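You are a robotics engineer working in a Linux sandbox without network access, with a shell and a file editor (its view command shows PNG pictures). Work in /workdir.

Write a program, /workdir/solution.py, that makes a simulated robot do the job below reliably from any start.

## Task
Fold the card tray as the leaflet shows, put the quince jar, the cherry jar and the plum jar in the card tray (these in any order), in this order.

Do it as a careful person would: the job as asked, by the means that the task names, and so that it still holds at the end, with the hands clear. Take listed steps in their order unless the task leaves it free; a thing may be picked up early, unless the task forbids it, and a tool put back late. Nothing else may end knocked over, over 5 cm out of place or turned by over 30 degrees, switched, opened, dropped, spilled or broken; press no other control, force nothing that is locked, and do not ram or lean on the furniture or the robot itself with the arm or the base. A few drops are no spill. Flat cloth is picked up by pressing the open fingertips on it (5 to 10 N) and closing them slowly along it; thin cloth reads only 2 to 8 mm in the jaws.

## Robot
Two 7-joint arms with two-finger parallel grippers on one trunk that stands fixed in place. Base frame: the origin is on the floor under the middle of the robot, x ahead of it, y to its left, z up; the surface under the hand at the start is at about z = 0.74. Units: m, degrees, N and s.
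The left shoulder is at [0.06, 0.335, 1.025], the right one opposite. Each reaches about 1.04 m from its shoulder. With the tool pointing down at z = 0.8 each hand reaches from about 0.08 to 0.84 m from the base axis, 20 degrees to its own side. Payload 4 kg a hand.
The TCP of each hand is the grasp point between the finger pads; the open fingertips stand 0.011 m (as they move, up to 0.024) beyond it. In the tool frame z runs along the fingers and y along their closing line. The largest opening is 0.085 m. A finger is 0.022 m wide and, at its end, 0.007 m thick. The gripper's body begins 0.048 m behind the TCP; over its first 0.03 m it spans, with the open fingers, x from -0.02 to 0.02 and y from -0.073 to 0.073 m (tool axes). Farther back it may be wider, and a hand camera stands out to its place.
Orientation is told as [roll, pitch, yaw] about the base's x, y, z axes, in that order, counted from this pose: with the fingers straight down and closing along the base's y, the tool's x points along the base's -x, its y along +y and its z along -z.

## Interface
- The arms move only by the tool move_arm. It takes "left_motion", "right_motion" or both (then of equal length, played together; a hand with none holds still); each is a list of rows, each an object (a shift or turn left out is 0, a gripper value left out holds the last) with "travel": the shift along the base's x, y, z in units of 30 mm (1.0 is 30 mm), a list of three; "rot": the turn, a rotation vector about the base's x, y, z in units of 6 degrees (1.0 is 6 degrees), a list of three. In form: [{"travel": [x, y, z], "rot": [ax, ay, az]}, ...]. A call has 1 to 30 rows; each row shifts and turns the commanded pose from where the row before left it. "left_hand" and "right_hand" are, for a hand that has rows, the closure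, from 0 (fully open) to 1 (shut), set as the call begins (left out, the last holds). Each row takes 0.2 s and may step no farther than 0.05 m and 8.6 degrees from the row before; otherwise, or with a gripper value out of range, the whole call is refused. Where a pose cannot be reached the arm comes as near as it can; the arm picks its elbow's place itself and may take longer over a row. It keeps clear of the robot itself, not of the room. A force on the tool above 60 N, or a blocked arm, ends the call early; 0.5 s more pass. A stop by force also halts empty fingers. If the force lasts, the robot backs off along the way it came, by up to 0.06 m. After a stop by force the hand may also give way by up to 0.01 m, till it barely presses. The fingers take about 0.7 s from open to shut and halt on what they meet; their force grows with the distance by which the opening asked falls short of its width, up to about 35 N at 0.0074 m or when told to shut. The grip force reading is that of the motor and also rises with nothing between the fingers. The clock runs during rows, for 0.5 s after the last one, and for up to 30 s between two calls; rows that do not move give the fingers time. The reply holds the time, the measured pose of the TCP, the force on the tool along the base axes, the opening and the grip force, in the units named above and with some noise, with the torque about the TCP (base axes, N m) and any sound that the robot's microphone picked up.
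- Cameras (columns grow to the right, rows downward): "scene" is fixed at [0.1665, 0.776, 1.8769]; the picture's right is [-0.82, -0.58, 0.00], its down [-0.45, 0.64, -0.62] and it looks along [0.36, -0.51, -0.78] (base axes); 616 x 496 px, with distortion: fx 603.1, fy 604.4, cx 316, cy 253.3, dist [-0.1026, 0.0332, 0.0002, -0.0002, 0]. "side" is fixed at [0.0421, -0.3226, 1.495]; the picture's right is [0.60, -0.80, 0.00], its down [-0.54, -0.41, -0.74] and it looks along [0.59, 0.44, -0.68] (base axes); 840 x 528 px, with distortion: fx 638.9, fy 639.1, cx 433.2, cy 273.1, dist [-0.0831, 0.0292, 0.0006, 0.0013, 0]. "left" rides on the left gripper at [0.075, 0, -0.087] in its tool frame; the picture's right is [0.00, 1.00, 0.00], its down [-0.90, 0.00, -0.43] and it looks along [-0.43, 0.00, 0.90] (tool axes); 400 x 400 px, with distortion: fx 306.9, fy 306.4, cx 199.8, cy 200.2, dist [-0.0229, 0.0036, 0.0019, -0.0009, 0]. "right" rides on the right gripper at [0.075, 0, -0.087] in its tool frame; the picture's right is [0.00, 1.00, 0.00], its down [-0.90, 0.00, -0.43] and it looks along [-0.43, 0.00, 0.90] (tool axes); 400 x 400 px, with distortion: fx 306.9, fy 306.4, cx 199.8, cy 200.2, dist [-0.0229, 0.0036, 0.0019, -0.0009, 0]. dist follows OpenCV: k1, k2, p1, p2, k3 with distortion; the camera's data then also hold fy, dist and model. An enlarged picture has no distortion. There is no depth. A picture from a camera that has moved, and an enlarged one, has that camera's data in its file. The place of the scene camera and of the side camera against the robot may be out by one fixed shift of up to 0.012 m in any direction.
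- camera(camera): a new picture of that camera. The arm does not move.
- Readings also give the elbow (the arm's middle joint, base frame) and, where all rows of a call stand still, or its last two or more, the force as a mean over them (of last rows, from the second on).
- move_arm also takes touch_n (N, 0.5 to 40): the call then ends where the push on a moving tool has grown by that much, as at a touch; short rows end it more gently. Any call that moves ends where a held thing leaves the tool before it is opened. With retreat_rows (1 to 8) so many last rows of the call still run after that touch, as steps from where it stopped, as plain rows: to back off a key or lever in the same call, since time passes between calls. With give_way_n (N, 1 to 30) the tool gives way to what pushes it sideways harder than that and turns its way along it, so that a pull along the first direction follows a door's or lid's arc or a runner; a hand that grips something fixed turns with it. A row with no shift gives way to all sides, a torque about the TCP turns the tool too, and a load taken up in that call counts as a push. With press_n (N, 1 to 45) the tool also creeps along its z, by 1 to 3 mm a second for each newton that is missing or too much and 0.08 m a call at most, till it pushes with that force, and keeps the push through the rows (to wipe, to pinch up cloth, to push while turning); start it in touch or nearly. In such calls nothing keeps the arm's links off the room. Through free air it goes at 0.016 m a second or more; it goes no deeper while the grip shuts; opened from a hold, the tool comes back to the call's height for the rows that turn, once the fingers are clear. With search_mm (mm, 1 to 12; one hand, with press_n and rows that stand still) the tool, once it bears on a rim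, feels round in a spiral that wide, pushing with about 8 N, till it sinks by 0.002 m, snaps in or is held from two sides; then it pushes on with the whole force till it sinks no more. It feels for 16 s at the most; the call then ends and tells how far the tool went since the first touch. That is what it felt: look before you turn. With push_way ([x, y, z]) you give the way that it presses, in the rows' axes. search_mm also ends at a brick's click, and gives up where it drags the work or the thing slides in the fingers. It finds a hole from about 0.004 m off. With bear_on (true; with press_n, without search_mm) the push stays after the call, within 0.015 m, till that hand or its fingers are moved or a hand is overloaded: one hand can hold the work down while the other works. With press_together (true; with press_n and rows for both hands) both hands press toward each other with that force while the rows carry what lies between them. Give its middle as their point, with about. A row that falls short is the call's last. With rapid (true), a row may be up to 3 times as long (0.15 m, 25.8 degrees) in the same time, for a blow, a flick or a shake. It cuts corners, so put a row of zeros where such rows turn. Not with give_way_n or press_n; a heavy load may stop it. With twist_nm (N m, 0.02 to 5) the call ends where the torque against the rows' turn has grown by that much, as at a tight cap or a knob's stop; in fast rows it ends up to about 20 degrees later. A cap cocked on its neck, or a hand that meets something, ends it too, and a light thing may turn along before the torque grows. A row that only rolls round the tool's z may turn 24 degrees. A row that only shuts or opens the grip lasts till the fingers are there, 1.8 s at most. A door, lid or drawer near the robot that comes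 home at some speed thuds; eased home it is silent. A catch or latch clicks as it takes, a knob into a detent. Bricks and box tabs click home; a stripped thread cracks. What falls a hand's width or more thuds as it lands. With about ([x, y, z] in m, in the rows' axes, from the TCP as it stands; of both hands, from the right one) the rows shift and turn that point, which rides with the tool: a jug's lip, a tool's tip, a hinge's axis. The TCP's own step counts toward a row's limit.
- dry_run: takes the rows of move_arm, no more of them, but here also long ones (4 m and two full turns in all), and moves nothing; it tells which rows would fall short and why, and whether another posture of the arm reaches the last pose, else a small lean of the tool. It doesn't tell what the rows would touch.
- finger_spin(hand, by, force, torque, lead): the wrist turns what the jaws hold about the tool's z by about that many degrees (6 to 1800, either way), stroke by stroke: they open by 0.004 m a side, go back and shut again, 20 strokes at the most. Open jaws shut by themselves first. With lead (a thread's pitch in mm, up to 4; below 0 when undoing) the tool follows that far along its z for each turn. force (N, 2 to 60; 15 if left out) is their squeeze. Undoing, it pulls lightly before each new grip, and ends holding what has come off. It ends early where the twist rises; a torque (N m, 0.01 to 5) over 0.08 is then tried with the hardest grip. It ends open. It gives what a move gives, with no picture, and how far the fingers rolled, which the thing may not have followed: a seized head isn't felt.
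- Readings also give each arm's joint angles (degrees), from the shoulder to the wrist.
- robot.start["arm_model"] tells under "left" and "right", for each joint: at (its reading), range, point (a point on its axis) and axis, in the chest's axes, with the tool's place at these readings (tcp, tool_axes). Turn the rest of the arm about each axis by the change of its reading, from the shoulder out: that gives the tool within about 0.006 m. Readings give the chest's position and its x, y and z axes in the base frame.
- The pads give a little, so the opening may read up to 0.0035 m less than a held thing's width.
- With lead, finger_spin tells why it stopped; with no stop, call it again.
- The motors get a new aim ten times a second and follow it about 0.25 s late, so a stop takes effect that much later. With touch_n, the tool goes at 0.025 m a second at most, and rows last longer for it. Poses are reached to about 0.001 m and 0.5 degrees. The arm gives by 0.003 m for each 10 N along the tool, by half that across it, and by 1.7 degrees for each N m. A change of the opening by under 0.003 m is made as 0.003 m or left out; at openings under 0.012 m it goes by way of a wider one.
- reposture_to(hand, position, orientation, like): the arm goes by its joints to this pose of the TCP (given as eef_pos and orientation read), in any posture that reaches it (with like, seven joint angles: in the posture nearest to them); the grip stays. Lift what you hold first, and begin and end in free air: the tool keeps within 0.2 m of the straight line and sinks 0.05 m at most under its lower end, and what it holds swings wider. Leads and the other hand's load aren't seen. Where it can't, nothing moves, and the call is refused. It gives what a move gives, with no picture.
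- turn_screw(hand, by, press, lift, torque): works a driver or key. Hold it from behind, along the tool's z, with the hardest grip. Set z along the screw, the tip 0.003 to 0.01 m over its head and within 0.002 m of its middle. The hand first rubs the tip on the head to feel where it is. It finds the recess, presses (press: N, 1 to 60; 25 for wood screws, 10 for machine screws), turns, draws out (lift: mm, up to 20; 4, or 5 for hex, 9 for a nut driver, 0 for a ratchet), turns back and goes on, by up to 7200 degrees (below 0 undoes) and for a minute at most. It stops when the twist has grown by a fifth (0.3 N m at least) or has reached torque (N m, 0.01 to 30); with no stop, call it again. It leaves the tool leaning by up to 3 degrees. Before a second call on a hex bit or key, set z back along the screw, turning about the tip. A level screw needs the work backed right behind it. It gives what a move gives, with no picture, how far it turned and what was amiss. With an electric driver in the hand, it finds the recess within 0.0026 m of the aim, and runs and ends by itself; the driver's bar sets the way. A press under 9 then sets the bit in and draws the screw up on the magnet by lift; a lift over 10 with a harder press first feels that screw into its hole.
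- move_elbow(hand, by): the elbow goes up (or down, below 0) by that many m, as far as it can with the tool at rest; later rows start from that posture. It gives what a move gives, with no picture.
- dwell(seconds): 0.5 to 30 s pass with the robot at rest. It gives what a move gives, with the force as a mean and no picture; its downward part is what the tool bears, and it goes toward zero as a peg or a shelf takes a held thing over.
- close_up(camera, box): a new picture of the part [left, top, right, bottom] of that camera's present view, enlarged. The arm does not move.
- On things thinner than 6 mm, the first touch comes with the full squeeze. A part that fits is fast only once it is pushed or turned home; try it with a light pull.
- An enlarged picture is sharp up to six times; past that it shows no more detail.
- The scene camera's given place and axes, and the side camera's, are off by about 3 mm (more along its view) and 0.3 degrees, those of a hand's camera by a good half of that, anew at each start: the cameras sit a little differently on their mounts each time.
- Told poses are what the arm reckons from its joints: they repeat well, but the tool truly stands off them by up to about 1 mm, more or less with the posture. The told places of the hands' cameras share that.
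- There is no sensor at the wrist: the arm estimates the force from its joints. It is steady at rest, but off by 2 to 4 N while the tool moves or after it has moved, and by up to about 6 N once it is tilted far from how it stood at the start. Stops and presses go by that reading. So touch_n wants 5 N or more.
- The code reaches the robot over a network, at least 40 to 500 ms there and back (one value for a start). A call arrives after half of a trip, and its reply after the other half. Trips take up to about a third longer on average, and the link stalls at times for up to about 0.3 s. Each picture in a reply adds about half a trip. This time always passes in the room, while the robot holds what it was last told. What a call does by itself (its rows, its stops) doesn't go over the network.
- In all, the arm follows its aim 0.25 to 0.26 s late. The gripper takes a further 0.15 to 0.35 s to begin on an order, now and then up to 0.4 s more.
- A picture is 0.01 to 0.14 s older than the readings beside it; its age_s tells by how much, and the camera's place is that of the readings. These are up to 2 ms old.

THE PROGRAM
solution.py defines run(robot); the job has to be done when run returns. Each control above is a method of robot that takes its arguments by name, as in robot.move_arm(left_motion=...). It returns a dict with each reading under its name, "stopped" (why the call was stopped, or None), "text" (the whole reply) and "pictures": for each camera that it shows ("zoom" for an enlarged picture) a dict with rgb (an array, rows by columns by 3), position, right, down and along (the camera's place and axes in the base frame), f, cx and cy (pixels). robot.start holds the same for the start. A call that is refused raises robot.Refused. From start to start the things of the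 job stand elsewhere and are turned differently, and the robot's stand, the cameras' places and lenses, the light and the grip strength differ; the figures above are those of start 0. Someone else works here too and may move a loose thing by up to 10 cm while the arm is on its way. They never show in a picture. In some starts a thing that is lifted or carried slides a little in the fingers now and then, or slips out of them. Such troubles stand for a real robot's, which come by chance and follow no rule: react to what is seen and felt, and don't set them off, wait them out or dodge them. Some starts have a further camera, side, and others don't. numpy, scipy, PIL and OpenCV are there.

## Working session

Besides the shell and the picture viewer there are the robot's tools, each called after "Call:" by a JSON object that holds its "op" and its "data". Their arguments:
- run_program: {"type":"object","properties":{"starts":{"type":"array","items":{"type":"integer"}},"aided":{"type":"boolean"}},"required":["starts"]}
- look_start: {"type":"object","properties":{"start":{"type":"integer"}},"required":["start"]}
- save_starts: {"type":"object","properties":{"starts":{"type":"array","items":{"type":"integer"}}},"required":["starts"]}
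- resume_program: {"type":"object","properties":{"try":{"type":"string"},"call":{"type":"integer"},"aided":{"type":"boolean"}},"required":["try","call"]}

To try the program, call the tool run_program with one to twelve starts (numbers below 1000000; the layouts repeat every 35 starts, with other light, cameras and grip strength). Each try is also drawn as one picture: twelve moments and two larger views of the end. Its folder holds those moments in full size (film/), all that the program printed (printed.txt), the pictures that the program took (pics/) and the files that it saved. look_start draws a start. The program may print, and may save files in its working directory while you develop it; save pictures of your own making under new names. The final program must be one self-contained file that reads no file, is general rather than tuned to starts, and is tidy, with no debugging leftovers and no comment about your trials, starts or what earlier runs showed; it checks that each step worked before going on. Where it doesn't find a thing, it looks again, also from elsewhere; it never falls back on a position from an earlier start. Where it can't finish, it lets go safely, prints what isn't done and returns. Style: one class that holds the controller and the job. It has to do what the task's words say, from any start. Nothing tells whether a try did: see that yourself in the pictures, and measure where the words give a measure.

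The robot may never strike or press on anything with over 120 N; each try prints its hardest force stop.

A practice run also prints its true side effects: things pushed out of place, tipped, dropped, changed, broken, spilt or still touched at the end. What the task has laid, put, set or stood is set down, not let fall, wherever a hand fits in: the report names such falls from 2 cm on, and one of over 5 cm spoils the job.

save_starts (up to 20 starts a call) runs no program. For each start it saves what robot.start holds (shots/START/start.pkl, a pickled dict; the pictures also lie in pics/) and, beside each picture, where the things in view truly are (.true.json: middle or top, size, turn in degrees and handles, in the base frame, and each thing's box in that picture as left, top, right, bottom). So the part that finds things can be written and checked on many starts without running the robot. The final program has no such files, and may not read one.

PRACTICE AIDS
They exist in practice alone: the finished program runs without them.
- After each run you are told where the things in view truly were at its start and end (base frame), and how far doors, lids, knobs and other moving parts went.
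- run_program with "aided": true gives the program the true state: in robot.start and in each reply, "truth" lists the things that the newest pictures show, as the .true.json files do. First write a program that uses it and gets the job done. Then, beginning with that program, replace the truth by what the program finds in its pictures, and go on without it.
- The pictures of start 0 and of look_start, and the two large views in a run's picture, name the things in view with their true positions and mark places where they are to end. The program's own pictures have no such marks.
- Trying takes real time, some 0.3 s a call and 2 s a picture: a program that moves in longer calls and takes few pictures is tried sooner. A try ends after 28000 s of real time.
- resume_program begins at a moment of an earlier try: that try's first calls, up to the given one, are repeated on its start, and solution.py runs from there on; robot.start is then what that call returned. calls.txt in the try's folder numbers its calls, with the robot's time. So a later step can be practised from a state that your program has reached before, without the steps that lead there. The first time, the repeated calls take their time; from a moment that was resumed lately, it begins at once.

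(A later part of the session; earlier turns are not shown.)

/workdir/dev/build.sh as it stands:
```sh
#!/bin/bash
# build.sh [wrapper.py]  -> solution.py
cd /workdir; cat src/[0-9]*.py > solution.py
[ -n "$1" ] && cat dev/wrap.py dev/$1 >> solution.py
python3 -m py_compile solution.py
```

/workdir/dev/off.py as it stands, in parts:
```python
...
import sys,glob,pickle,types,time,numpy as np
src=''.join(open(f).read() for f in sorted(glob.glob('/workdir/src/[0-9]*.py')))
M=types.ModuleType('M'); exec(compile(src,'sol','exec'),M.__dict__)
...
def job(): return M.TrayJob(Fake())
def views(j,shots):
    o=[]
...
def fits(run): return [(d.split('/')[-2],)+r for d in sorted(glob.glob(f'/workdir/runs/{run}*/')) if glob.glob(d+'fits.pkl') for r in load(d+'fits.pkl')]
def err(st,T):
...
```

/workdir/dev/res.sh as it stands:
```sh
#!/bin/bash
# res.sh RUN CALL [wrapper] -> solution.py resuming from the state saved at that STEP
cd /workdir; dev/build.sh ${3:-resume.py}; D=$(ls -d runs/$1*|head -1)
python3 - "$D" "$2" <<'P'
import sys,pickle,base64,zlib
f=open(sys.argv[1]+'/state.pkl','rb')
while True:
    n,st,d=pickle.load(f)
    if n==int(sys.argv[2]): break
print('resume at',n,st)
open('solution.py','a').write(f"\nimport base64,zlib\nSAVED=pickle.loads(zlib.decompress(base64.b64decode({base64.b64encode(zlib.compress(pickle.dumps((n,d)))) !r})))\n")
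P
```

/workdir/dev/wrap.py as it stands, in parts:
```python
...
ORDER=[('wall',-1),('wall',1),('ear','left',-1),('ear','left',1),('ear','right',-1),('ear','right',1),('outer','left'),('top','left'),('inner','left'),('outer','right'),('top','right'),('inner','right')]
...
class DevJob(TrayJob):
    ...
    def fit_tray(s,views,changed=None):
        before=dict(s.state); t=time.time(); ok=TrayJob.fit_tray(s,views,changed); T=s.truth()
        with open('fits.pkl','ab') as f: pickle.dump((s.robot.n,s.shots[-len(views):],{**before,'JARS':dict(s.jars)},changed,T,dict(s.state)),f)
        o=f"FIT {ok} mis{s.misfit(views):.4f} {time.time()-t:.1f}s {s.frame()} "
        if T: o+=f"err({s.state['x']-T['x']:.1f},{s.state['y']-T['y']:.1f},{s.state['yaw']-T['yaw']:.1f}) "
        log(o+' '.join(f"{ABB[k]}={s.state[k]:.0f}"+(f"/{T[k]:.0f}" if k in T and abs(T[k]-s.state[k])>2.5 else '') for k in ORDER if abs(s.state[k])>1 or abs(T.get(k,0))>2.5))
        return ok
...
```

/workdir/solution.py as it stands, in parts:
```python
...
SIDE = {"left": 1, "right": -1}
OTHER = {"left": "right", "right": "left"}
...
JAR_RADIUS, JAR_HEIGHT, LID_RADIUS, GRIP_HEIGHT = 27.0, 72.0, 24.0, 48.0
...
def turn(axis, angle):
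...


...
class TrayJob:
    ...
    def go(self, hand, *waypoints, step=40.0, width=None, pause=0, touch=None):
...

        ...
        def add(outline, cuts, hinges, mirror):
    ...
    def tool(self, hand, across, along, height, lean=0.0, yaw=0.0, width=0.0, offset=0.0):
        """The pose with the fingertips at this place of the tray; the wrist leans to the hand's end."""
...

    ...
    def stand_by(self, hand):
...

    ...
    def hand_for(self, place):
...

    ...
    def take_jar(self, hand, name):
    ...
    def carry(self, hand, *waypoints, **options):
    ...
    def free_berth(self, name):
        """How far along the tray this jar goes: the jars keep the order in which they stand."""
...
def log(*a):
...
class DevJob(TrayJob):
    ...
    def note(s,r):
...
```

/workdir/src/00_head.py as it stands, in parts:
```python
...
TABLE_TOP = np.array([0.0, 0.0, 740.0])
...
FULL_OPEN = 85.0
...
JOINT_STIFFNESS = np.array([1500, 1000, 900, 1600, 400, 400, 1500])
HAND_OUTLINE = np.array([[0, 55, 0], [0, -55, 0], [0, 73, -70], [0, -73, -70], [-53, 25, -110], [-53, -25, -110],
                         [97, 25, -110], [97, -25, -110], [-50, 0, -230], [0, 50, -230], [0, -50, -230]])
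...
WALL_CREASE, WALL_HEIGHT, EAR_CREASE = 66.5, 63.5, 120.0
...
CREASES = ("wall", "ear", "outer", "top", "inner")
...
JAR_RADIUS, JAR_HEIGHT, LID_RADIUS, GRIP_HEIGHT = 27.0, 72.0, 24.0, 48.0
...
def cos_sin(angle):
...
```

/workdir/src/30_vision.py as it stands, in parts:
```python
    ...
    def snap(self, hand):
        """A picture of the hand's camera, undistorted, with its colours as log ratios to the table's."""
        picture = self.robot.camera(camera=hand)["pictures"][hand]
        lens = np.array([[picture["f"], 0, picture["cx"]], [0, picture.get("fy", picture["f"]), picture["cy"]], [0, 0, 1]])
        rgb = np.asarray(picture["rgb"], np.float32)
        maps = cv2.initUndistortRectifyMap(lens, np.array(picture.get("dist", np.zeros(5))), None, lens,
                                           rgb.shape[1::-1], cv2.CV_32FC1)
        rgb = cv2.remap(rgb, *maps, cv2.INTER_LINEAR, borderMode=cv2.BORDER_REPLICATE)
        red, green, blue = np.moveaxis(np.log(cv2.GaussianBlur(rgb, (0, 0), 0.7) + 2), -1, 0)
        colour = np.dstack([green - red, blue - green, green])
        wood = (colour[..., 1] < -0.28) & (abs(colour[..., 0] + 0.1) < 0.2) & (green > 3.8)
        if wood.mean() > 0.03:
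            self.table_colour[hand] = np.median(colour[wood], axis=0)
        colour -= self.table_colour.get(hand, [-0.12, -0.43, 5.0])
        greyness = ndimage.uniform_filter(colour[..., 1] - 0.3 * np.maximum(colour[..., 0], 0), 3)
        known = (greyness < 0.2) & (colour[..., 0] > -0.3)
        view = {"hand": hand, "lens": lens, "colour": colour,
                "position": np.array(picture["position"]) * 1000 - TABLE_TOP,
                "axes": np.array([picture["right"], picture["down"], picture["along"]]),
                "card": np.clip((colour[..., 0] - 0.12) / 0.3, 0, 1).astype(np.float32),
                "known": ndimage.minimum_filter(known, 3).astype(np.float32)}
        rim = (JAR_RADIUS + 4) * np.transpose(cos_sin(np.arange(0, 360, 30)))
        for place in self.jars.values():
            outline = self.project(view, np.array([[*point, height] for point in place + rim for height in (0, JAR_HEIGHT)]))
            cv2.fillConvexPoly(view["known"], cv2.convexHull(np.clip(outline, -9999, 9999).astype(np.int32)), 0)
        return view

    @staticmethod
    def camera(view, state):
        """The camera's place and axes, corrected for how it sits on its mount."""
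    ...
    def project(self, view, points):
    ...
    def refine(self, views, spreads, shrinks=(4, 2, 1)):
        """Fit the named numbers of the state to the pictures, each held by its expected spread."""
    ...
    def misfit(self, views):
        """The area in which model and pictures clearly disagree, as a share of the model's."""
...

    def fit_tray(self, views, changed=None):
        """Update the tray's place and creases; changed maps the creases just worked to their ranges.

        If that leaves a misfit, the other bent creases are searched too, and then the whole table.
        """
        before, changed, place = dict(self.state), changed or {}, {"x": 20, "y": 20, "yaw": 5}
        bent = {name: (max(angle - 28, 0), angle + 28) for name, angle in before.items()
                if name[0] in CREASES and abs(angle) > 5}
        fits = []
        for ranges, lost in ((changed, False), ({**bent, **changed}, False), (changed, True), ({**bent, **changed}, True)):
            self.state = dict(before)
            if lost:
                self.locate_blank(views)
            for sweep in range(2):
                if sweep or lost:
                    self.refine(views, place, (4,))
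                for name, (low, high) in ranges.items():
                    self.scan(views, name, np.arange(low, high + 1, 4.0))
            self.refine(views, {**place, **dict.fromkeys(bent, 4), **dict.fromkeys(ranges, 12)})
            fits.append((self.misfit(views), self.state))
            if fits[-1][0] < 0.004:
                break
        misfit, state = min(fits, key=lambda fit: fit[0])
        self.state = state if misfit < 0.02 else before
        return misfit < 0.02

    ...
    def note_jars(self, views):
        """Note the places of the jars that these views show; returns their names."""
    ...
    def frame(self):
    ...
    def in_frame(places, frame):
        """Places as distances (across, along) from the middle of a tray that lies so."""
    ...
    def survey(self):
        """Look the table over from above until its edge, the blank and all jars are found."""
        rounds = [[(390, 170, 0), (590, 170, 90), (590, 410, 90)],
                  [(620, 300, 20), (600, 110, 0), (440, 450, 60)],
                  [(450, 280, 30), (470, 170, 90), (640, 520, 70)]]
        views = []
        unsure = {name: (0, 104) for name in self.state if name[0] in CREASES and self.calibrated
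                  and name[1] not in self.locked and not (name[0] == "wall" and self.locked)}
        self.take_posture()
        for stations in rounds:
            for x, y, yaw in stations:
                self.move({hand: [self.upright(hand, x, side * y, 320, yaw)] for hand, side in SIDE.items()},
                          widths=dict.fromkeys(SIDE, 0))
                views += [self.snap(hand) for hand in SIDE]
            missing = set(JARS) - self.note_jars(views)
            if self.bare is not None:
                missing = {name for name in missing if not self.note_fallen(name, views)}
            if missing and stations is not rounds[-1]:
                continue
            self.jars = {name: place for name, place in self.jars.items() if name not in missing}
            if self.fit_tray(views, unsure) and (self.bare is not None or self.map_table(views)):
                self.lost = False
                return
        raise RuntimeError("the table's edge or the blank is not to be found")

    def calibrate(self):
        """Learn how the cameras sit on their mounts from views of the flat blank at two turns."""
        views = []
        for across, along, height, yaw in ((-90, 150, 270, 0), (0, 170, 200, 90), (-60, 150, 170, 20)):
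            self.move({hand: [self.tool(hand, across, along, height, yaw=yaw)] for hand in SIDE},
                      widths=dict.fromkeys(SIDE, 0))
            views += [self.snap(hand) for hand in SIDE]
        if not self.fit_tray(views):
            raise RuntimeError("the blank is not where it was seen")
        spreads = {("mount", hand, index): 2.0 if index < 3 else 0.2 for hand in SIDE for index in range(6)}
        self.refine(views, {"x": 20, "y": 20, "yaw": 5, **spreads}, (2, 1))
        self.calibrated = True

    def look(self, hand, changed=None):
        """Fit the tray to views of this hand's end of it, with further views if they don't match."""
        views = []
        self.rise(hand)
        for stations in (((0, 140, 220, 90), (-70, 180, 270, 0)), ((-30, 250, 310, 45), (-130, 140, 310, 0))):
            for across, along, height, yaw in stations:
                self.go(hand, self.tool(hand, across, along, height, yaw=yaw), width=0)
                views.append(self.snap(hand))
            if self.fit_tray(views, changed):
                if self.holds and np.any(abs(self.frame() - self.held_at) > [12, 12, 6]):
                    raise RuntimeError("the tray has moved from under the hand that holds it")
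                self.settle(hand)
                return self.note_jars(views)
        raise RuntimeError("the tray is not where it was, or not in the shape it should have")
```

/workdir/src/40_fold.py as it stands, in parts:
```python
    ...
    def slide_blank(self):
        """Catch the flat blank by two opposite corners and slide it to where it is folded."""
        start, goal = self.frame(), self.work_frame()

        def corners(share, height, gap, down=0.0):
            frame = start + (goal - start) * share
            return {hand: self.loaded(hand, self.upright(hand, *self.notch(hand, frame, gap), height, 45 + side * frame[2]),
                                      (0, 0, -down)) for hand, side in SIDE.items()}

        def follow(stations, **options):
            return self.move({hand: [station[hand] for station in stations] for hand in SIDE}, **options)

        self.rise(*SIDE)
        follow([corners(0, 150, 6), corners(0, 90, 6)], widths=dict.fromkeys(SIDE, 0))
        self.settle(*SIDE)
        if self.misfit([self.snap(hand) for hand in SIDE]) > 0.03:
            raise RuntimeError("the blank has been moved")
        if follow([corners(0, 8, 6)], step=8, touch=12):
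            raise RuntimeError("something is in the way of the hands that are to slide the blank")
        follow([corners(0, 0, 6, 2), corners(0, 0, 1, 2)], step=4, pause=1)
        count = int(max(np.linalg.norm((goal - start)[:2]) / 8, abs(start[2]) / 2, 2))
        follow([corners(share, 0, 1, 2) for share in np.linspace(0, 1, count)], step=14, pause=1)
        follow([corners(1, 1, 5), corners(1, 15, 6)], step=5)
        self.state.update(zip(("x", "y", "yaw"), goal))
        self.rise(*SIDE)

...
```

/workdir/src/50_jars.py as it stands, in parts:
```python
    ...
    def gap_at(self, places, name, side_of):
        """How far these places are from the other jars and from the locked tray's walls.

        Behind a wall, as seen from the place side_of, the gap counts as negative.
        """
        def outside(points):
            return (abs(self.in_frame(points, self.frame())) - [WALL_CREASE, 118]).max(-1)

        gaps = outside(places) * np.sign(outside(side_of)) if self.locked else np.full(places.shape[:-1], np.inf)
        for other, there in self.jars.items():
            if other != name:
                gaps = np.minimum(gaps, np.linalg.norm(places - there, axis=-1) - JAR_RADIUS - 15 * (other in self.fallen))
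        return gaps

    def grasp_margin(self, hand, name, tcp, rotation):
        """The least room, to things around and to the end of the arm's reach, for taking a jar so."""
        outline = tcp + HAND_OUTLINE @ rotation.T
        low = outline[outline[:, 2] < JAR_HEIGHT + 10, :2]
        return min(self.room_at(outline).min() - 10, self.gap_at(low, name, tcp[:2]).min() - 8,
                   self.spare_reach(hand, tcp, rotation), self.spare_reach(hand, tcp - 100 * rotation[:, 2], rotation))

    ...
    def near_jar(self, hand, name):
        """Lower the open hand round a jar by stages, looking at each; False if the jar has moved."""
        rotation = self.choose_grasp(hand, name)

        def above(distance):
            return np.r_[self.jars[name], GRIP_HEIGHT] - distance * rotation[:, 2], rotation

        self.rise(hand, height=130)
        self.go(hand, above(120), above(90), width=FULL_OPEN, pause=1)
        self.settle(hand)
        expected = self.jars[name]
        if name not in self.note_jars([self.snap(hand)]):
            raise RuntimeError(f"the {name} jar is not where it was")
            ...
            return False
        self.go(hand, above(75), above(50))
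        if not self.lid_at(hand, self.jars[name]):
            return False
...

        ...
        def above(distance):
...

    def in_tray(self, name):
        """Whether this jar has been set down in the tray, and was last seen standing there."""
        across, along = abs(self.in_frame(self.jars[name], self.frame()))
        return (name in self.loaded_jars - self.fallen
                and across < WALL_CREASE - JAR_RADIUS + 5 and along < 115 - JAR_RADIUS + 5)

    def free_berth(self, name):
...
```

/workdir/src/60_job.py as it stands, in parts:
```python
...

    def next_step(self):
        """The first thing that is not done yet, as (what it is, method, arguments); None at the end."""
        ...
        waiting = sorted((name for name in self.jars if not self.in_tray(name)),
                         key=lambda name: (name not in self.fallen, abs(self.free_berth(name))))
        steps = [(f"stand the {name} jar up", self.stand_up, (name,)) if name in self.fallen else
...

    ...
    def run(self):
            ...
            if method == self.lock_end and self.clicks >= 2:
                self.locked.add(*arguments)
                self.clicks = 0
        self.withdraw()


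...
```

View /workdir/runs/059_start1/film.png

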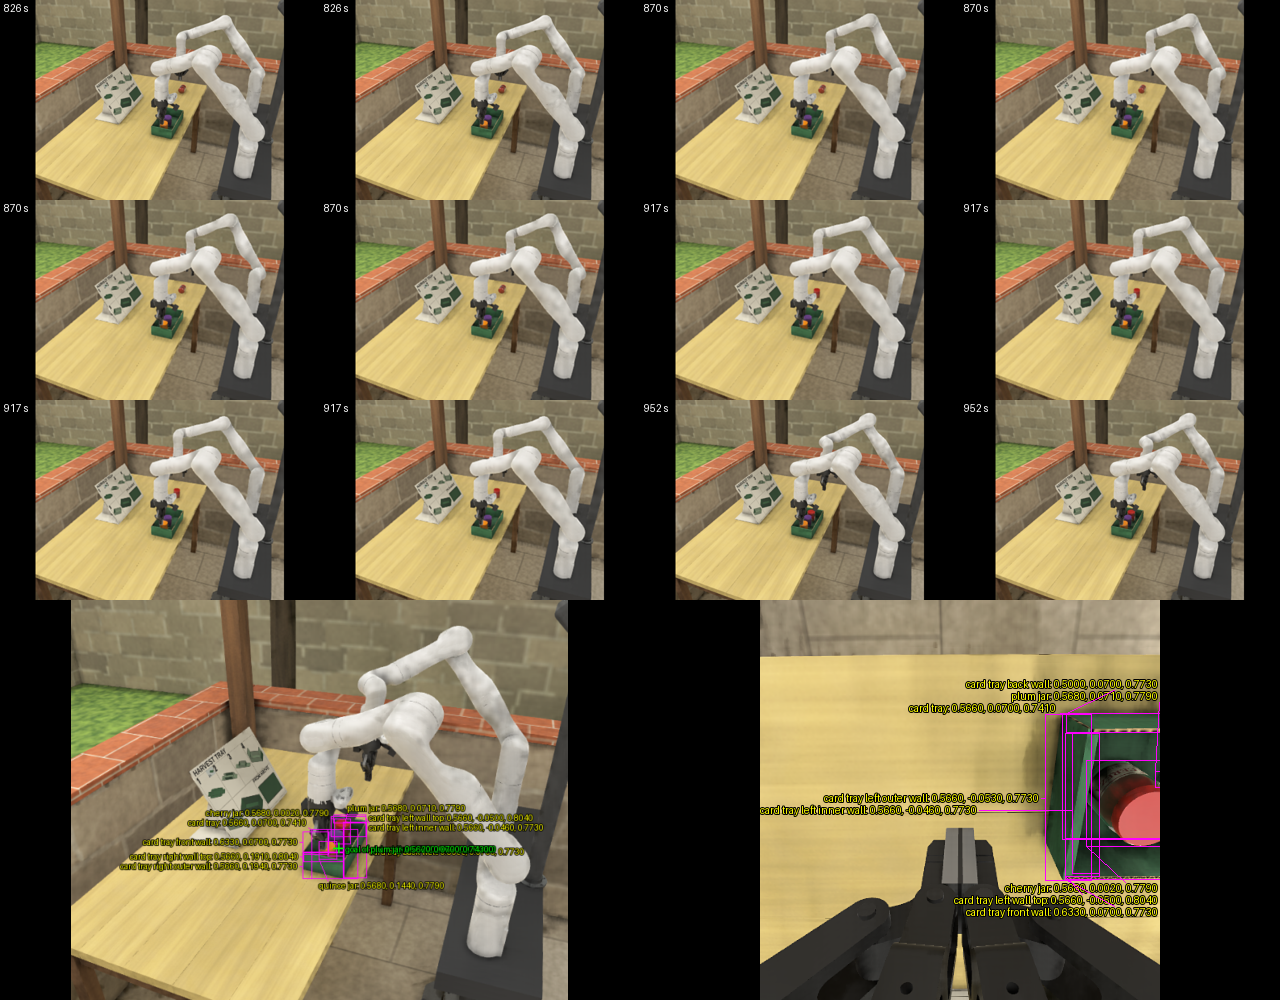

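```bash
cd /workdir; for r in 055_start1 055_start3 055_start6 053_start4; do echo $r; grep -E '^CAL' runs/$r/log.txt; grep -B1 -E '^FIT' runs/$r/log.txt | grep -v '^--' | awk '/^\[/{h=substr($3,1,1)} /^FIT/{match($0,/err\([^)]*\)/); printf "%s%s ",h,substr($0,RSTART+3,RLENGTH-3)}'; echo; done
```

```text
055_start1
CAL [ 2.4  2.  -3.1  1.7  1.8 -1.3] [ 1.3 -0.2 -3.3  2.9  1.4 -2.4] (np.float64(-0.6), np.float64(1.3))
L(-1.2,1.3,-1.0) L(-1.7,1.1,-0.6) L(0.2,0.7,-0.2) L(-0.4,0.7,-0.3) L(-0.1,0.8,-0.3) L(-0.0,1.1,-0.2) L(-0.5,1.2,-0.3) L(-0.5,1.1,-0.2) L(0.1,0.0,-0.2) L(0.7,-0.1,0.2) R(0.1,2.0,-0.2) R(0.0,2.0,-0.3) R(-0.1,2.3,-0.1) R(0.9,2.3,-0.3) L(0.4,0.0,0.3) L(0.0,-0.3,0.2) L(1.0,0.1,0.4) R(0.9,1.8,-0.3) L(0.3,0.0,0.3) L(0.9,0.3,0.5) L(0.5,-1.9,0.2) R(0.7,2.4,0.0) R(0.6,2.4,0.1) R(1.5,4.5,-0.1) R(1.3,4.5,0.0) L(0.6,-1.2,0.1) L(1.9,7.1,0.1) L(1.5,4.8,0.1) L(2.1,4.4,0.0) L(1.7,4.3,0.1) L(1.4,5.0,0.1) L(2.1,4.5,0.1) L(1.8,3.8,0.0) L(1.3,3.5,0.1) L(1.9,3.2,-0.0) L(1.8,3.6,0.1) L(1.3,3.4,0.2) L(1.8,3.4,0.1) L(1.7,6.9,0.2) L(1.1,4.8,0.2) L(1.9,4.4,0.1) L(2.0,4.3,-0.0) L(1.4,3.6,0.1) L(2.0,4.6,-0.0) L(1.8,4.2,0.2) L(1.4,4.8,0.2) L(1.9,4.6,0.0) L(1.8,4.6,0.2) L(1.6,5.1,0.1) L(1.9,4.6,0.0) L(1.9,4.2,0.1) L(1.4,4.5,0.1) L(1.9,4.0,0.1) L(1.7,4.3,0.2) L(1.3,3.9,0.1) L(1.9,3.9,0.0) L(2.0,5.0,0.1) L(1.7,5.2,0.1) L(2.0,5.0,0.0) 
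055_start3
CAL [ 2.3 -0.7 -3.5  1.9  0.4  3.1] [ 1.1  0.7 -0.6  0.3  0.2  2.2] (np.float64(1.8), np.float64(0.4))
L(2.1,0.9,-0.0) L(1.9,-0.4,-0.2) L(0.6,0.2,-0.0) L(1.5,0.8,0.1) L(0.7,1.5,0.0) L(0.9,1.0,-0.0) L(1.3,0.3,-0.1) L(0.1,0.7,-0.3) L(1.6,-0.2,0.6) L(2.4,-0.1,0.9) R(1.5,-0.2,0.7) R(0.8,-0.0,0.8) R(1.4,-0.7,-0.3) R(2.2,-0.4,-0.2) L(2.0,-0.5,-0.1) L(2.1,-1.5,0.0) L(3.0,-1.4,0.4) R(2.8,0.4,-0.3) L(3.0,0.6,1.2) L(3.2,0.1,0.7) L(3.5,-1.8,0.8) R(2.3,-0.6,0.2) R(2.2,0.1,0.3) R(3.4,2.3,0.5) R(2.7,2.9,0.3) L(2.8,-1.0,0.6) R(1.5,6.0,0.8) 
055_start6
CAL [ 0.5  0.2 -5.8  1.7  4.   0.1] [ 1.7 -1.  -0.5  1.8  0.2 -1.4] (np.float64(0.6), np.float64(-0.4))
L(-0.7,-0.4,-0.1) L(-0.5,-0.9,-0.2) L(1.2,0.1,-0.2) L(1.5,0.5,-0.0) L(0.7,0.6,-0.2) L(0.6,0.6,-0.1) L(0.7,0.6,-0.4) L(0.7,0.9,-0.4) L(1.5,-0.0,0.4) L(2.4,-0.4,0.6) R(0.7,-1.4,0.4) R(1.1,-1.0,0.2) R(0.9,-1.3,0.3) R(1.9,-1.1,0.1) L(2.1,-0.3,0.6) L(2.2,0.3,0.6) L(2.6,0.5,0.7) R(1.4,-0.3,0.2) L(2.1,0.9,0.6) L(1.3,1.1,0.6) L(1.7,-1.5,0.5) R(1.7,-0.3,0.1) R(1.5,-0.3,0.3) R(1.8,2.0,0.6) R(1.9,2.1,0.5) L(1.0,-1.5,0.4) R(1.9,1.9,0.5) 
053_start4
CAL [ 0.6  0.5 -3.5  3.4  1.6  4.8] [ 2.7 -2.3 -2.1  2.4 -0.6  2.6] (np.float64(0.5), np.float64(0.1))
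(-1.4,-2.1,-0.3) L(-1.0,-1.0,-0.0) L(0.4,0.9,0.0) L(0.7,0.3,-0.1) L(0.6,0.5,0.3) L(0.9,0.4,0.4) L(0.2,0.4,0.2) L(0.0,1.2,0.2) L(1.5,0.5,0.3) L(2.4,0.7,0.6) R(0.7,-1.5,0.2) R(0.4,-0.9,0.3) R(0.7,-1.7,0.3) R(1.4,-0.9,0.3) L(2.2,0.3,0.6) L(2.1,0.7,0.7) L(2.8,1.3,0.9) R(1.6,-0.7,0.2) L(2.1,0.2,0.7) L(1.5,0.3,0.6) L(1.3,-1.6,0.4) R(0.7,-0.5,0.4) R(1.2,-0.4,0.3) R(1.3,1.4,0.5) R(1.1,1.7,0.5) L(2.1,-1.3,0.5) R(1.9,1.9,0.5) 
```

```bash
cd /workdir; grep STEP runs/055_start3/log.txt | tail -5 | cut -c1-150; cat > dev/drops.py <<'E'
class Dropper(DevJob):
    """practice only: lets jars fall at chosen places to exercise the recovery"""
    def load_jar(s,name):
        if not s.plan or name in s.dropped or s.fallen: return DevJob.load_jar(s,name)
        across,along,height,tilt,yaw=s.plan.pop(0); s.dropped.add(name)
        hand=s.hand_for(s.jars[name]); s.stand_by(OTHER[hand]); berth=s.free_berth(name); s.take_jar(hand,name)
        p,R=s.aim[hand]; q,R1=s.tool(hand,across,SIDE[hand]*(berth+along),GRIP_HEIGHT+94-24.7,yaw=yaw)
        R2=R1@turn('y',-tilt)
        s.carry(hand,(p+[0,0,94],R),(q,R1),(q,R2),(q+[0,0,height-94],R2))
        s.carrying=None; s.go(hand,width=75,pause=3); s.carrying=hand; s.go(hand,(s.aim[hand][0]+[0,0,40],R2)); s.carrying=None
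        raise RuntimeError('practice drop')
def run(robot):
    j=Dropper(robot); n,d=SAVED; j.__dict__.update(d); j.note(robot.start); j.robot.n=n
    j.plan=list(PLAN); j.dropped=set(); j.run()
E
N=$(grep -m1 -E 'STEP.*put the' runs/055_start3/log.txt | cut -d' ' -f2); echo $N; dev/res.sh 055_start3 $N drops.py; echo 'PLAN=[(0,0,60,42,60),(20,8,94,0,90),(75,0,94,0,90)]' >> solution.py
```

```text
STEP 319 t=692/1680 put the plum jar in the tray edge 451.0 q[663.9 384.5] c[ 582.3 -516.8] p[ 738.2 -450 ]
STEP 337 t=721/1740 put the plum jar in the tray edge 451.0 q[663.9 384.5] c[ 582.3 -516.8] p[ 722.3 -447 ]
STEP 356 t=755/1819 put the quince jar in the tray edge 451.0 q[663.9 384.5] c[ 582.3 -516.8] p[571.9  74.6]
STEP 374 t=786/1896 put the cherry jar in the tray edge 451.0 q[569.1 142.4] c[ 582.3 -516.8] p[571.3  68.1]
STEP 393 t=824/1982 None edge 451.0 q[569.1 142.4] c[571.6  -0.4] p[569.7  74 ]
319
resume at 319 put the plum jar in the tray
```

Call:
{"op": "resume_program", "data": {"try": "055_start3", "call": 319, "aided": true}}

```text
start 3: the program ran to its end; ended at 1271 s after 293 calls; force stops 0; side effects: harvest quince was dropped, not set down; quince jar was let fall 9 cm into its place; picture: runs/060_start3/film.png
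truly, at the start (base frame, m): card tray middle [0.646, -0.155, 0.741], turned -78.0 degrees; quince jar middle [0.518, 0.135, 0.776], turned -6.0 degrees; card tray inside top [0.65, -0.154, 0.743], turned -78.0 degrees; cherry jar middle [0.581, -0.517, 0.776], turned -112.0 degrees; plum jar middle [0.737, -0.451, 0.776], turned 128.0 degrees; card tray right front ear middle [0.583, -0.321, 0.741], turned to 0.0 degrees (shut 90.0, open 0.0); card tray right inner wall middle [0.693, -0.374, 0.741], turned to 0.0 degrees (shut 90.0, open 0.0); card tray right wall top middle [0.686, -0.34, 0.741], turned to 0.0 degrees (shut 90.0, open 0.0); card tray right outer wall middle [0.678, -0.306, 0.741], turned to 0.0 degrees (shut 90.0, open 0.0); card tray left front ear middle [0.521, -0.028, 0.741], turned to 0.0 degrees (shut 90.0, open 0.0); card tray left inner wall middle [0.6, 0.065, 0.741], turned to 0.0 degrees (shut 90.0, open 0.0); card tray left wall top middle [0.607, 0.031, 0.741], turned to 0.0 degrees (shut 90.0, open 0.0); card tray left outer wall middle [0.614, -0.003, 0.741], turned to 0.0 degrees (shut 90.0, open 0.0); card tray right back ear middle [0.772, -0.281, 0.741], turned to 0.0 degrees (shut 90.0, open 0.0); card tray front wall middle [0.55, -0.175, 0.741], turned to 0.0 degrees (shut 90.0, open 0.0); card tray left back ear middle [0.71, 0.012, 0.741], turned to 0.0 degrees (shut 90.0, open 0.0)
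truly, at the end (base frame, m): card tray middle [0.565, 0.068, 0.741], turned -91.0 degrees; quince jar middle [0.589, 0.148, 0.779], turned 27.0 degrees; card tray inside top [0.569, 0.068, 0.743], turned -91.0 degrees; cherry jar middle [0.568, 0.075, 0.779], turned 104.0 degrees; plum jar middle [0.569, -0.001, 0.779], turned 99.0 degrees; card tray right wall top middle [0.563, -0.052, 0.804], turned to 94.7 degrees (shut 90.0, open 0.0); card tray left wall top middle [0.566, 0.189, 0.804], turned to 94.3 degrees (shut 90.0, open 0.0); card tray right front ear middle [0.526, -0.051, 0.772], turned to 89.6 degrees (shut 90.0, open 0.0); card tray left front ear middle [0.53, 0.189, 0.772], turned to 89.6 degrees (shut 90.0, open 0.0); card tray right outer wall middle [0.563, -0.055, 0.773], turned to 89.6 degrees (shut 90.0, open 0.0); card tray left outer wall middle [0.566, 0.192, 0.773], turned to 89.6 degrees (shut 90.0, open 0.0); card tray right inner wall middle [0.563, -0.048, 0.773], turned to 84.6 degrees (shut 90.0, open 0.0); card tray left inner wall middle [0.566, 0.185, 0.773], turned to 85.0 degrees (shut 90.0, open 0.0); card tray right back ear middle [0.6, -0.052, 0.772], turned to 89.6 degrees (shut 90.0, open 0.0); card tray left back ear middle [0.603, 0.188, 0.772], turned to 89.6 degrees (shut 90.0, open 0.0); card tray front wall middle [0.498, 0.069, 0.773], turned to 89.4 degrees (shut 90.0, open 0.0)
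truly, parts that move: card tray right front ear turns from 90 (shut) to 0 (open) degrees: 0 at the start, -0.4 to 127.9 on the way, 89.6 at the end; card tray right inner wall turns from 90 (shut) to 0 (open) degrees: 0 at the start, 0 to 101 on the way, 84.6 at the end; card tray right wall top turns from 90 (shut) to 0 (open) degrees: 0 at the start, 0 to 98.5 on the way, 94.7 at the end; card tray right outer wall turns from 90 (shut) to 0 (open) degrees: 0 at the start, 0 to 91.9 on the way, 89.6 at the end; card tray left front ear turns from 90 (shut) to 0 (open) degrees: 0 at the start, -0.4 to 128.9 on the way, 89.6 at the end; card tray left inner wall turns from 90 (shut) to 0 (open) degrees: 0 at the start, 0 to 103.1 on the way, 85 at the end; card tray left wall top turns from 90 (shut) to 0 (open) degrees: 0 at the start, -0.3 to 94.9 on the way, 94.3 at the end; card tray left outer wall turns from 90 (shut) to 0 (open) degrees: 0 at the start, 0 to 91.3 on the way, 89.6 at the end
Could not put the plum jar in the tray the right hand fell short of a pose
Could not put the quince jar in the tray practice drop
Could not put the quince jar in the tray the fingers met something on their way to the quince jar
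Could not put the cherry jar in the tray practice drop
Could not put the quince jar in the tray the fingers met something on their way to the quince jar
Could not put the quince jar in the tray the fingers met something on their way to the quince jar
Could not put the quince jar in the tray the fingers met something on their way to the quince jar
Could not put the quince jar in the tray the fingers met something on their way to the quince jar
Not done, nor anything after it: put the quince jar in the tray
```

```bash
cd /workdir; sed -E 's/NW=.*\|/|/; s/(err\([^)]*\)).*/\1/' runs/060_start3/log.txt | grep -vE '\] (survey|rise|stand_by|look|let_go)' | cut -c1-190 | head -75
```

```text
STEP 319 t=692/0 put the plum jar in the tray edge 451.0 q[663.9 384.5] c[ 582.3 -516.8] p[ 738.2 -450 ]
[325] near_jar R(167,-506,126.4) F(-0,-3,-0) w85  |-3,-3,2 a-1 
[327] near_jar R(170,-512,85.0) F(-1,-3,-3) w85  |-3,-3,2 a-1 
[329] near_jar R(176,-521,35.6) F(-2,-1,1) w85  |-3,-3,2 a-1 
[331] grip R(177,-523,27.0) F(0,-1,0) w53  |-3,-3,2 a-1 
[332] load_jar R(19,-56,120.3) F(-1,-1,-2) w53  |-3,-3,2 a-1 pz94t11 
[333] load_jar R(4,-9,124.4) F(-2,-2,-4) w53  |-3,-3,2 a-1 pz96t21  right hand out of reach, approached as far as the arm can: row 9 (row 9: the arm would meet the other arm; short by 0.0 m 
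FAIL 333 put the plum jar in the tray the right hand fell short of a pose
[334] put_back R(176,-522,124.0) F(-1,-0,-3) w53  |-3,-3,2 a-1 pz97t0 
[335] set_down R(177,-523,27.1) F(-3,-1,-0) w53  |-3,-3,2 a-1 row 27 (right hand): touch
STEP 340 t=742/66 look the table over edge 451.0 q[663.9 384.5] c[ 582.3 -516.8] p[ 738.7 -448.9]
FIT True mis0.0004 1.7s [567.8  70.6  -0.5] err(2.8,2.6,0.5)
STEP 353 t=758/86 put the plum jar in the tray edge 451.0 q[664.6 384.5] c[ 583.8 -517.9] p[ 740.6 -448.8]
[355] near_jar R(169,-504,125.3) F(-0,-1,-0) w85  |-3,-3,2 a-1 
[357] near_jar R(172,-511,85.1) F(-1,-2,-1) w85  |-3,-3,2 a-1 
[359] near_jar R(177,-520,35.1) F(-2,-1,-2) w85  |-3,-3,2 a-1 
[361] grip R(179,-522,27.3) F(-3,-2,-1) w53  |-3,-3,2 a-1 
[362] shift_jar R(158,-522,49.5) F(-1,-2,-4) w53  |-3,-3,2 a-1 pz22t0 
[363] set_down R(158,-521,27.1) F(-1,-2,-2) w53  |-3,-3,2 a-1 row 8 (right hand): touch
STEP 367 t=781/114 put the quince jar in the tray edge 451.0 q[664.6 384.5] c[ 583.8 -517.9] p[ 722.1 -447.5]
[369] near_jar L(95,315,126.4) F(0,2,0) w85  |-3,-3,2 a-1 
[371] near_jar L(93,314,86.6) F(1,1,0) w85  |-3,-3,2 a-1 
[373] near_jar L(93,314,36.0) F(2,1,1) w85  |-3,-3,2 a-1 
[375] grip L(93,314,27.8) F(2,1,1) w54  |-3,-3,2 a-1 
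[376] load_jar L(20,78,122.1) F(3,1,-2) w54  |-3,-3,2 a-1 qz94t0 
[377] load_jar L(20,78,127.2) F(2,1,0) w75  |-3,-3,1 a-1 
[378] load_jar L(20,78,166.7) F(1,1,0) w75  |-3,-3,1 a-1 
FAIL 378 put the quince jar in the tray practice drop
[379] attempt L(20,78,171.0) F(1,1,-0) w85  |-3,-3,1 a-1 
STEP 381 t=807/143 look the table over edge 451.0 q[663.1 383.7] c[ 583.8 -517.9] p[ 722.1 -447.5]
FIT False mis0.0230 16.6s [567.8  70.6  -0.5] err(2.8,2.6,0.5)
FIT True mis0.0108 27.7s [567.5  69.3  -0.7] err(2.5,1.3,0.3)
STEP 403 t=846/226 put the quince jar in the tray edge 451.0 q[589.9 147.3] c[ 583.8 -518.2] p[ 723.4 -447.8]
[405] near_jar L(22,78,125.5) F(2,2,0) w85  |-3,-1,1 a-0 
[407] near_jar L(19,81,86.6) F(2,2,-0) w85  |-3,-1,1 a-0 
[409] near_jar L(23,83,61.1) F(1,2,1) w86  |-3,-1,2 a-0 row 4 (left hand): touch
FAIL 409 put the quince jar in the tray the fingers met something on their way to the quince jar
STEP 412 t=891/267 look the table over edge 451.0 q[587.7 150.3] c[ 583.8 -518.2] p[ 723.4 -447.8]
FIT True mis0.0027 8.0s [567.4  74.6  -0.6] err(2.4,6.6,0.4)
STEP 425 t=905/291 put the cherry jar in the tray edge 451.0 q[589.7 149.4] c[ 583.5 -518.3] p[ 722.4 -448.2]
[427] near_jar R(24,-592,126.5) F(-3,-1,-1) w85  |-2,-7,1 a-0 
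[429] near_jar R(22,-592,86.2) F(-1,-2,0) w85  |-2,-7,1 a-0 
[431] near_jar R(21,-591,36.1) F(-1,-1,-0) w85  |-2,-7,1 a-0 
[433] grip R(22,-592,28.6) F(-3,-3,4) w54  |-2,-7,1 a-0 
[434] load_jar R(72,-108,122.3) F(-1,-2,-2) w54  |-2,-7,1 a-0 cz94t0 
[435] load_jar R(76,-70,122.2) F(0,-2,-3) w54  |-2,-7,1 a-0 cz94t0 
MOVED 436 cherry jar [0.642, 0.004, 0.87] [0.676, 0.004, 0.767] -142.0 -91.0
[436] load_jar R(76,-70,127.3) F(-0,-1,0) w75  |-2,-7,1 a-0 cz-9t90 
[437] load_jar R(76,-70,166.8) F(-1,-1,-0) w75  |-2,-7,1 a-0 cz-9t90 
FAIL 437 put the cherry jar in the tray practice drop
[439] attempt R(75,-69,170.5) F(-1,-2,1) w85  |-2,-7,1 a-0 cz-9t90 
STEP 440 t=942/331 look the table over edge 451.0 q[589.7 149.4] c[ 583  -517.1] p[ 722.4 -448.2] cherry TILT 90
FIT True mis0.0115 27.8s [567.5  73.1  -0.6] err(2.5,5.1,0.4)
STEP 462 t=965/386 stand the cherry jar up edge 451.0 q[589.2 147.8] c[682  -8.] p[ 723.7 -447.3] cherry TILT 90
[464] study_fallen R(69,-127,147.9) F(-2,-1,-1) w85  |-2,-5,1 a-0 cz-9t90 
[466] take_fallen R(100,-72,92.2) F(0,-3,0) w85  |-2,-5,1 a-0 cz-9t90 
[467] take_fallen R(116,-72,18.1) F(1,-0,-0) w85  |-2,-5,1 a-0 cz-9t90 
[468] grip R(117,-71,10.0) F(-1,-1,-2) w53  |-2,-5,1 a-0 cz-9t90 
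[469] shift_jar R(27,-354,101.9) F(-1,-1,-2) w53  |-2,-5,1 a-0 cz83t90 
[470] set_down R(27,-355,10.2) F(0,-0,-2) w53  |-2,-5,1 a-0 cz-9t90 row 25 (right hand): touch
[474] study_fallen R(-19,-396,147.7) F(-2,0,1) w85  |-2,-5,1 a-0 cz-9t90 
[476] take_fallen R(33,-403,73.4) F(0,0,-2) w85  |-2,-5,1 a-0 cz-9t90 
[477] take_fallen R(31,-349,21.5) F(-1,0,-1) w85  |-2,-5,1 a-0 cz-9t90 
[478] grip R(32,-343,16.1) F(-1,0,-4) w54  |-2,-5,1 a-0 cz-9t90 
[479] stand_up R(34,-372,53.6) F(-1,-2,-2) w54  |-2,-5,1 a-0 cz21t1 
[480] set_down R(33,-372,33.0) F(-2,-3,-3) w54  |-2,-5,1 a-0 row 8 (right hand): touch
[481] set_down R(33,-371,32.6) F(-1,-1,-1) w54  |-2,-5,1 a-0 row 3 (right hand): touch
[485] stand_up R(31,-358,183.0) F(-3,-0,1) w85  |-2,-5,1 a-0 
STEP 486 t=1051/484 put the cherry jar in the tray edge 451.0 q[589.2 147.8] c[ 599.2 -288.6] p[ 723.7 -447.3]
[488] near_jar R(34,-361,126.4) F(-1,-2,-2) w85  |-2,-5,1 a-0 
[490] near_jar R(36,-361,86.5) F(-1,-1,-0) w85  |-2,-5,1 a-0 
[492] near_jar R(36,-362,36.0) F(1,-0,0) w85  |-2,-5,1 a-0 
[494] grip R(36,-361,28.0) F(1,-0,-0) w54  |-2,-5,1 a-0 
[495] load_jar R(1,-0,121.6) F(-2,-1,-3) w54  |-2,-5,1 a-0 cz94t1 
[496] set_down R(1,-0,30.9) F(-2,0,0) w54  |-2,-5,1 a-0 row 25 (right hand): touch
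```

```bash
cd /workdir; cat > dev/ed.py <<'P'
H,A,V,F,J,B=['/workdir/src/'+n for n in ('00_head.py','20_arms.py','30_vision.py','40_fold.py','50_jars.py','60_job.py')]
def sub(f,a,b,n=1):
    s=open(f).read(); assert s.count(a)==n,(f,a,s.count(a))
    open(f,'w').write(s.replace(a,b))
def between(f,a,b,new):
    s=open(f).read(); assert s.count(a)==1,(a,s.count(a)); i=s.index(a); k=s.index(b,i)
    open(f,'w').write(s[:i]+new+s[k:])
P
python3 - <<'P'
import sys; sys.path.insert(0,'dev')
from ed import *
between(V,'        view = {"hand": hand, "lens"','    @staticmethod\n    def camera','''        return {"hand": hand, "lens": lens, "colour": colour,
                "position": np.array(picture["position"]) * 1000 - TABLE_TOP,
                "axes": np.array([picture["right"], picture["down"], picture["along"]]),
                "card": np.clip((colour[..., 0] - 0.12) / 0.3, 0, 1).astype(np.float32),
                "known": ndimage.minimum_filter(known, 3).astype(np.float32)}

    def without_jars(self, view):
        """This view with nothing known behind the jars."""
        known = view["known"].copy()
        for name, place in self.jars.items():
            rim = place + (JAR_RADIUS + (30 if name in self.fallen else 4)) * np.transpose(cos_sin(np.arange(0, 360, 30)))
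            outline = self.project(view, np.array([[*point, height] for point in rim for height in (0, JAR_HEIGHT)]))
            cv2.fillConvexPoly(known, cv2.convexHull(np.clip(outline, -9999, 9999).astype(np.int32)), 0)
        return {**view, "known": known}

''')
sub(V,'''        before, changed, place = dict(self.state), changed or {}, {"x": 20, "y": 20, "yaw": 5}
        bent = {name: (max(angle - 28, 0), angle + 28) for name, angle in before.items()
                if name[0] in CREASES and abs(angle) > 5}
''','''        views = [self.without_jars(view) for view in views]
        before, changed, place = dict(self.state), changed or {}, {"x": 20, "y": 20, "yaw": 5}
        bent = {name: (max(before[name] - 28, 0), before[name] + 28) for name in self.free_creases() if abs(before[name]) > 5}
''')
sub(V,'''    def fit_tray(self, views, changed=None):''','''    def free_creases(self):
        """The creases that no locked end holds square."""
        return [name for name in self.state if name[0] in CREASES
                and not (self.locked if name[0] == "wall" else name[1] in self.locked)]

    def fit_tray(self, views, changed=None):''')
sub(V,'''        unsure = {name: (0, 104) for name in self.state if name[0] in CREASES and self.calibrated
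                  and name[1] not in self.locked and not (name[0] == "wall" and self.locked)}
''','''        unsure = dict.fromkeys(self.free_creases(), (0, 104)) if self.calibrated else {}
''')
sub(V,'''        self.refine(views, {"x": 20, "y": 20, "yaw": 5, **spreads}, (2, 1))''','''        self.refine([self.without_jars(view) for view in views], {"x": 20, "y": 20, "yaw": 5, **spreads}, (2, 1))''')
sub(V,'''            if self.fit_tray(views, changed):
''','''            standing = self.note_jars(views)
            if self.fit_tray(views, changed):
''')
sub(V,'''                return self.note_jars(views)
''','''                return standing
''')
sub(F,'self.misfit([self.snap(hand) for hand in SIDE])','self.misfit([self.without_jars(self.snap(hand)) for hand in SIDE])')
sub(B,'''                self.locked.add(*arguments)
                self.clicks = 0
''','''                self.note_locked(*arguments)
''')
sub(B,'''    def next_step(self):''','''    def note_locked(self, hand):
        free = self.free_creases()
        self.locked.add(hand)
        self.state.update(dict.fromkeys(set(free) - set(self.free_creases()), 90.0))
        self.clicks = 0

    def next_step(self):''')
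between(H,'HAND_OUTLINE =','\nCARD =','''HAND_OUTLINE = np.array([(x, side * y, z) for side in (1, -1) for x, y, z in
                         ((11, 52, 0), (-11, 52, 0), (0, 73, -70), (-53, 25, -110), (97, 25, -110), (-35, 35, -230))])
''')
sub(J,'self.gap_at(low, name, tcp[:2]).min() - 8','self.gap_at(low, name, tcp[:2]).min() - 5')
sub(J,'''        self.go(hand, above(120), above(90), width=FULL_OPEN, pause=1)''','''        cramped = self.grasp_margin(hand, name, above(0)[0], rotation) < 0
        self.go(hand, above(120), above(90), width=FULL_OPEN, pause=1)''')
sub(J,'''        self.go(hand, above(75), above(50))
''','''        self.go(hand, above(75), above(50), width=66 if cramped else FULL_OPEN)
''')
sub(J,'''    def in_tray(self, name):
        """Whether this jar has been set down in the tray, and was last seen standing there."""
        across, along = abs(self.in_frame(self.jars[name], self.frame()))
        return (name in self.loaded_jars - self.fallen
                and across < WALL_CREASE - JAR_RADIUS + 5 and along < 115 - JAR_RADIUS + 5)
''','''    def outside(self, places):
        """How far these places lie outside the folded tray's walls; negative within them."""
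        return (abs(self.in_frame(places, self.frame())) - [WALL_CREASE, 118]).max(-1)

    def in_tray(self, name):
        """Whether this jar has been set down in the tray, and was last seen standing there."""
        return name in self.loaded_jars - self.fallen and self.outside(self.jars[name]) < 8 - JAR_RADIUS
''')
between(J,'        def outside(points):','        for other, there in self.jars.items():\n            if other != name:\n                gaps = np.min','''        gaps = self.outside(places) * np.sign(self.outside(side_of)) if self.locked else np.full(places.shape[:-1], np.inf)
''')
sub(B,'key=lambda name: (name not in self.fallen, abs(self.free_berth(name))))','key=lambda name: (self.outside(self.jars[name]) > 0, name not in self.fallen, abs(self.free_berth(name))))')
sub('dev/wrap.py',"mis{s.misfit(views):.4f}","mis{s.misfit([s.without_jars(v) for v in views]):.4f}")
P
cat > dev/t1.py <<'P'
import sys; sys.path.insert(0,'dev')
from off import *
for r in fits('060_start3')[:9]+fits('055_start1')[23:28]:
    run,n,shots,before,changed,T,after=r
    j=job(); j.jars=before.pop('JARS'); j.state.update(before); j.locked={'left','right'}
    j.state.update({k:90.0 for k in ORDER})
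    j.fallen={k for k in M.JARS if T.get(('tilt',k),0)>50}
    vs=views(j,shots); j.note_jars(vs); t=time.time(); ok=j.fit_tray(vs,{})
    print(run,n,len(vs),ok,f"{j.misfit([j.without_jars(v) for v in vs]):.4f} {time.time()-t:.1f}",err(j.state,T)[:20],'was',err(after,T)[:20])
P
python3 dev/t1.py
```

```text
060_start3 353 6 True 0.0004 0.5 err(1.0,0.9,0.6) LT= was err(2.8,2.6,0.5) RNE
060_start3 394 6 True 0.0009 0.5 err(1.2,0.7,0.6) LT= was err(2.8,2.6,0.5) RNE
060_start3 403 12 True 0.0008 0.9 err(0.9,0.2,0.5) LT= was err(2.5,1.3,0.3) RFE
060_start3 425 6 True 0.0007 0.5 err(1.0,1.1,0.6) LT= was err(2.4,6.6,0.4) LFE
060_start3 462 12 True 0.0006 0.9 err(0.2,0.2,0.6) LT= was err(2.5,5.1,0.4) LNE
060_start3 504 2 True 0.0000 0.3 err(1.3,-0.3,0.6) LT was err(2.8,2.0,0.5) LNE
060_start3 526 6 True 0.0012 0.4 err(0.8,0.7,0.5) LT= was err(2.7,2.0,0.4) LNE
060_start3 548 6 True 0.0013 0.6 err(1.0,1.0,0.6) LT= was err(2.9,2.1,0.4) LNE
060_start3 566 2 True 0.0000 0.1 err(1.4,0.0,0.3) LT= was err(2.2,2.3,0.5) LNE
055_start1 326 2 True 0.0000 0.1 err(0.8,2.5,-0.1) LT was err(1.5,4.5,-0.1) LF
055_start1 365 2 True 0.0000 0.1 err(0.6,2.9,-0.1) LT was err(1.3,4.5,0.0) LFE
055_start1 383 2 True 0.0004 0.2 err(-0.1,-0.5,0.2) L was err(0.6,-1.2,0.1) RN
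055_start1 408 6 True 0.0003 0.3 err(0.7,2.1,0.3) LT= was err(1.9,7.1,0.1) RNE
055_start1 417 12 True 0.0034 0.8 err(-0.0,1.6,0.1) LT was err(1.5,4.8,0.1) LNE
```

```bash
cd /workdir; sed -i 's/    j.plan=list(PLAN)/    j.state.update({k:90.0 for k in ORDER}); j.plan=list(PLAN)/' dev/drops.py; dev/res.sh 055_start3 319 drops.py; echo 'PLAN=[(0,0,45,-45,50),(20,8,94,0,90),(52,0,94,0,90)]' >> solution.py
cat > brief <<'E'
#!/bin/bash
# brief RUN [extra-exclude] [range]
sed -E 's/NW=.*\|/|/; s/(err\([^)]*\)).*/\1/; s/ F\([^)]*\)//g' runs/$1*/log.txt | grep -vE "\] (survey|rise|stand_by|look|let_go|attempt${2:+|$2})" | cut -c1-150 | sed -n "${3:-1,80}p"
E
chmod +x brief
```

```text
resume at 319 put the plum jar in the tray
```

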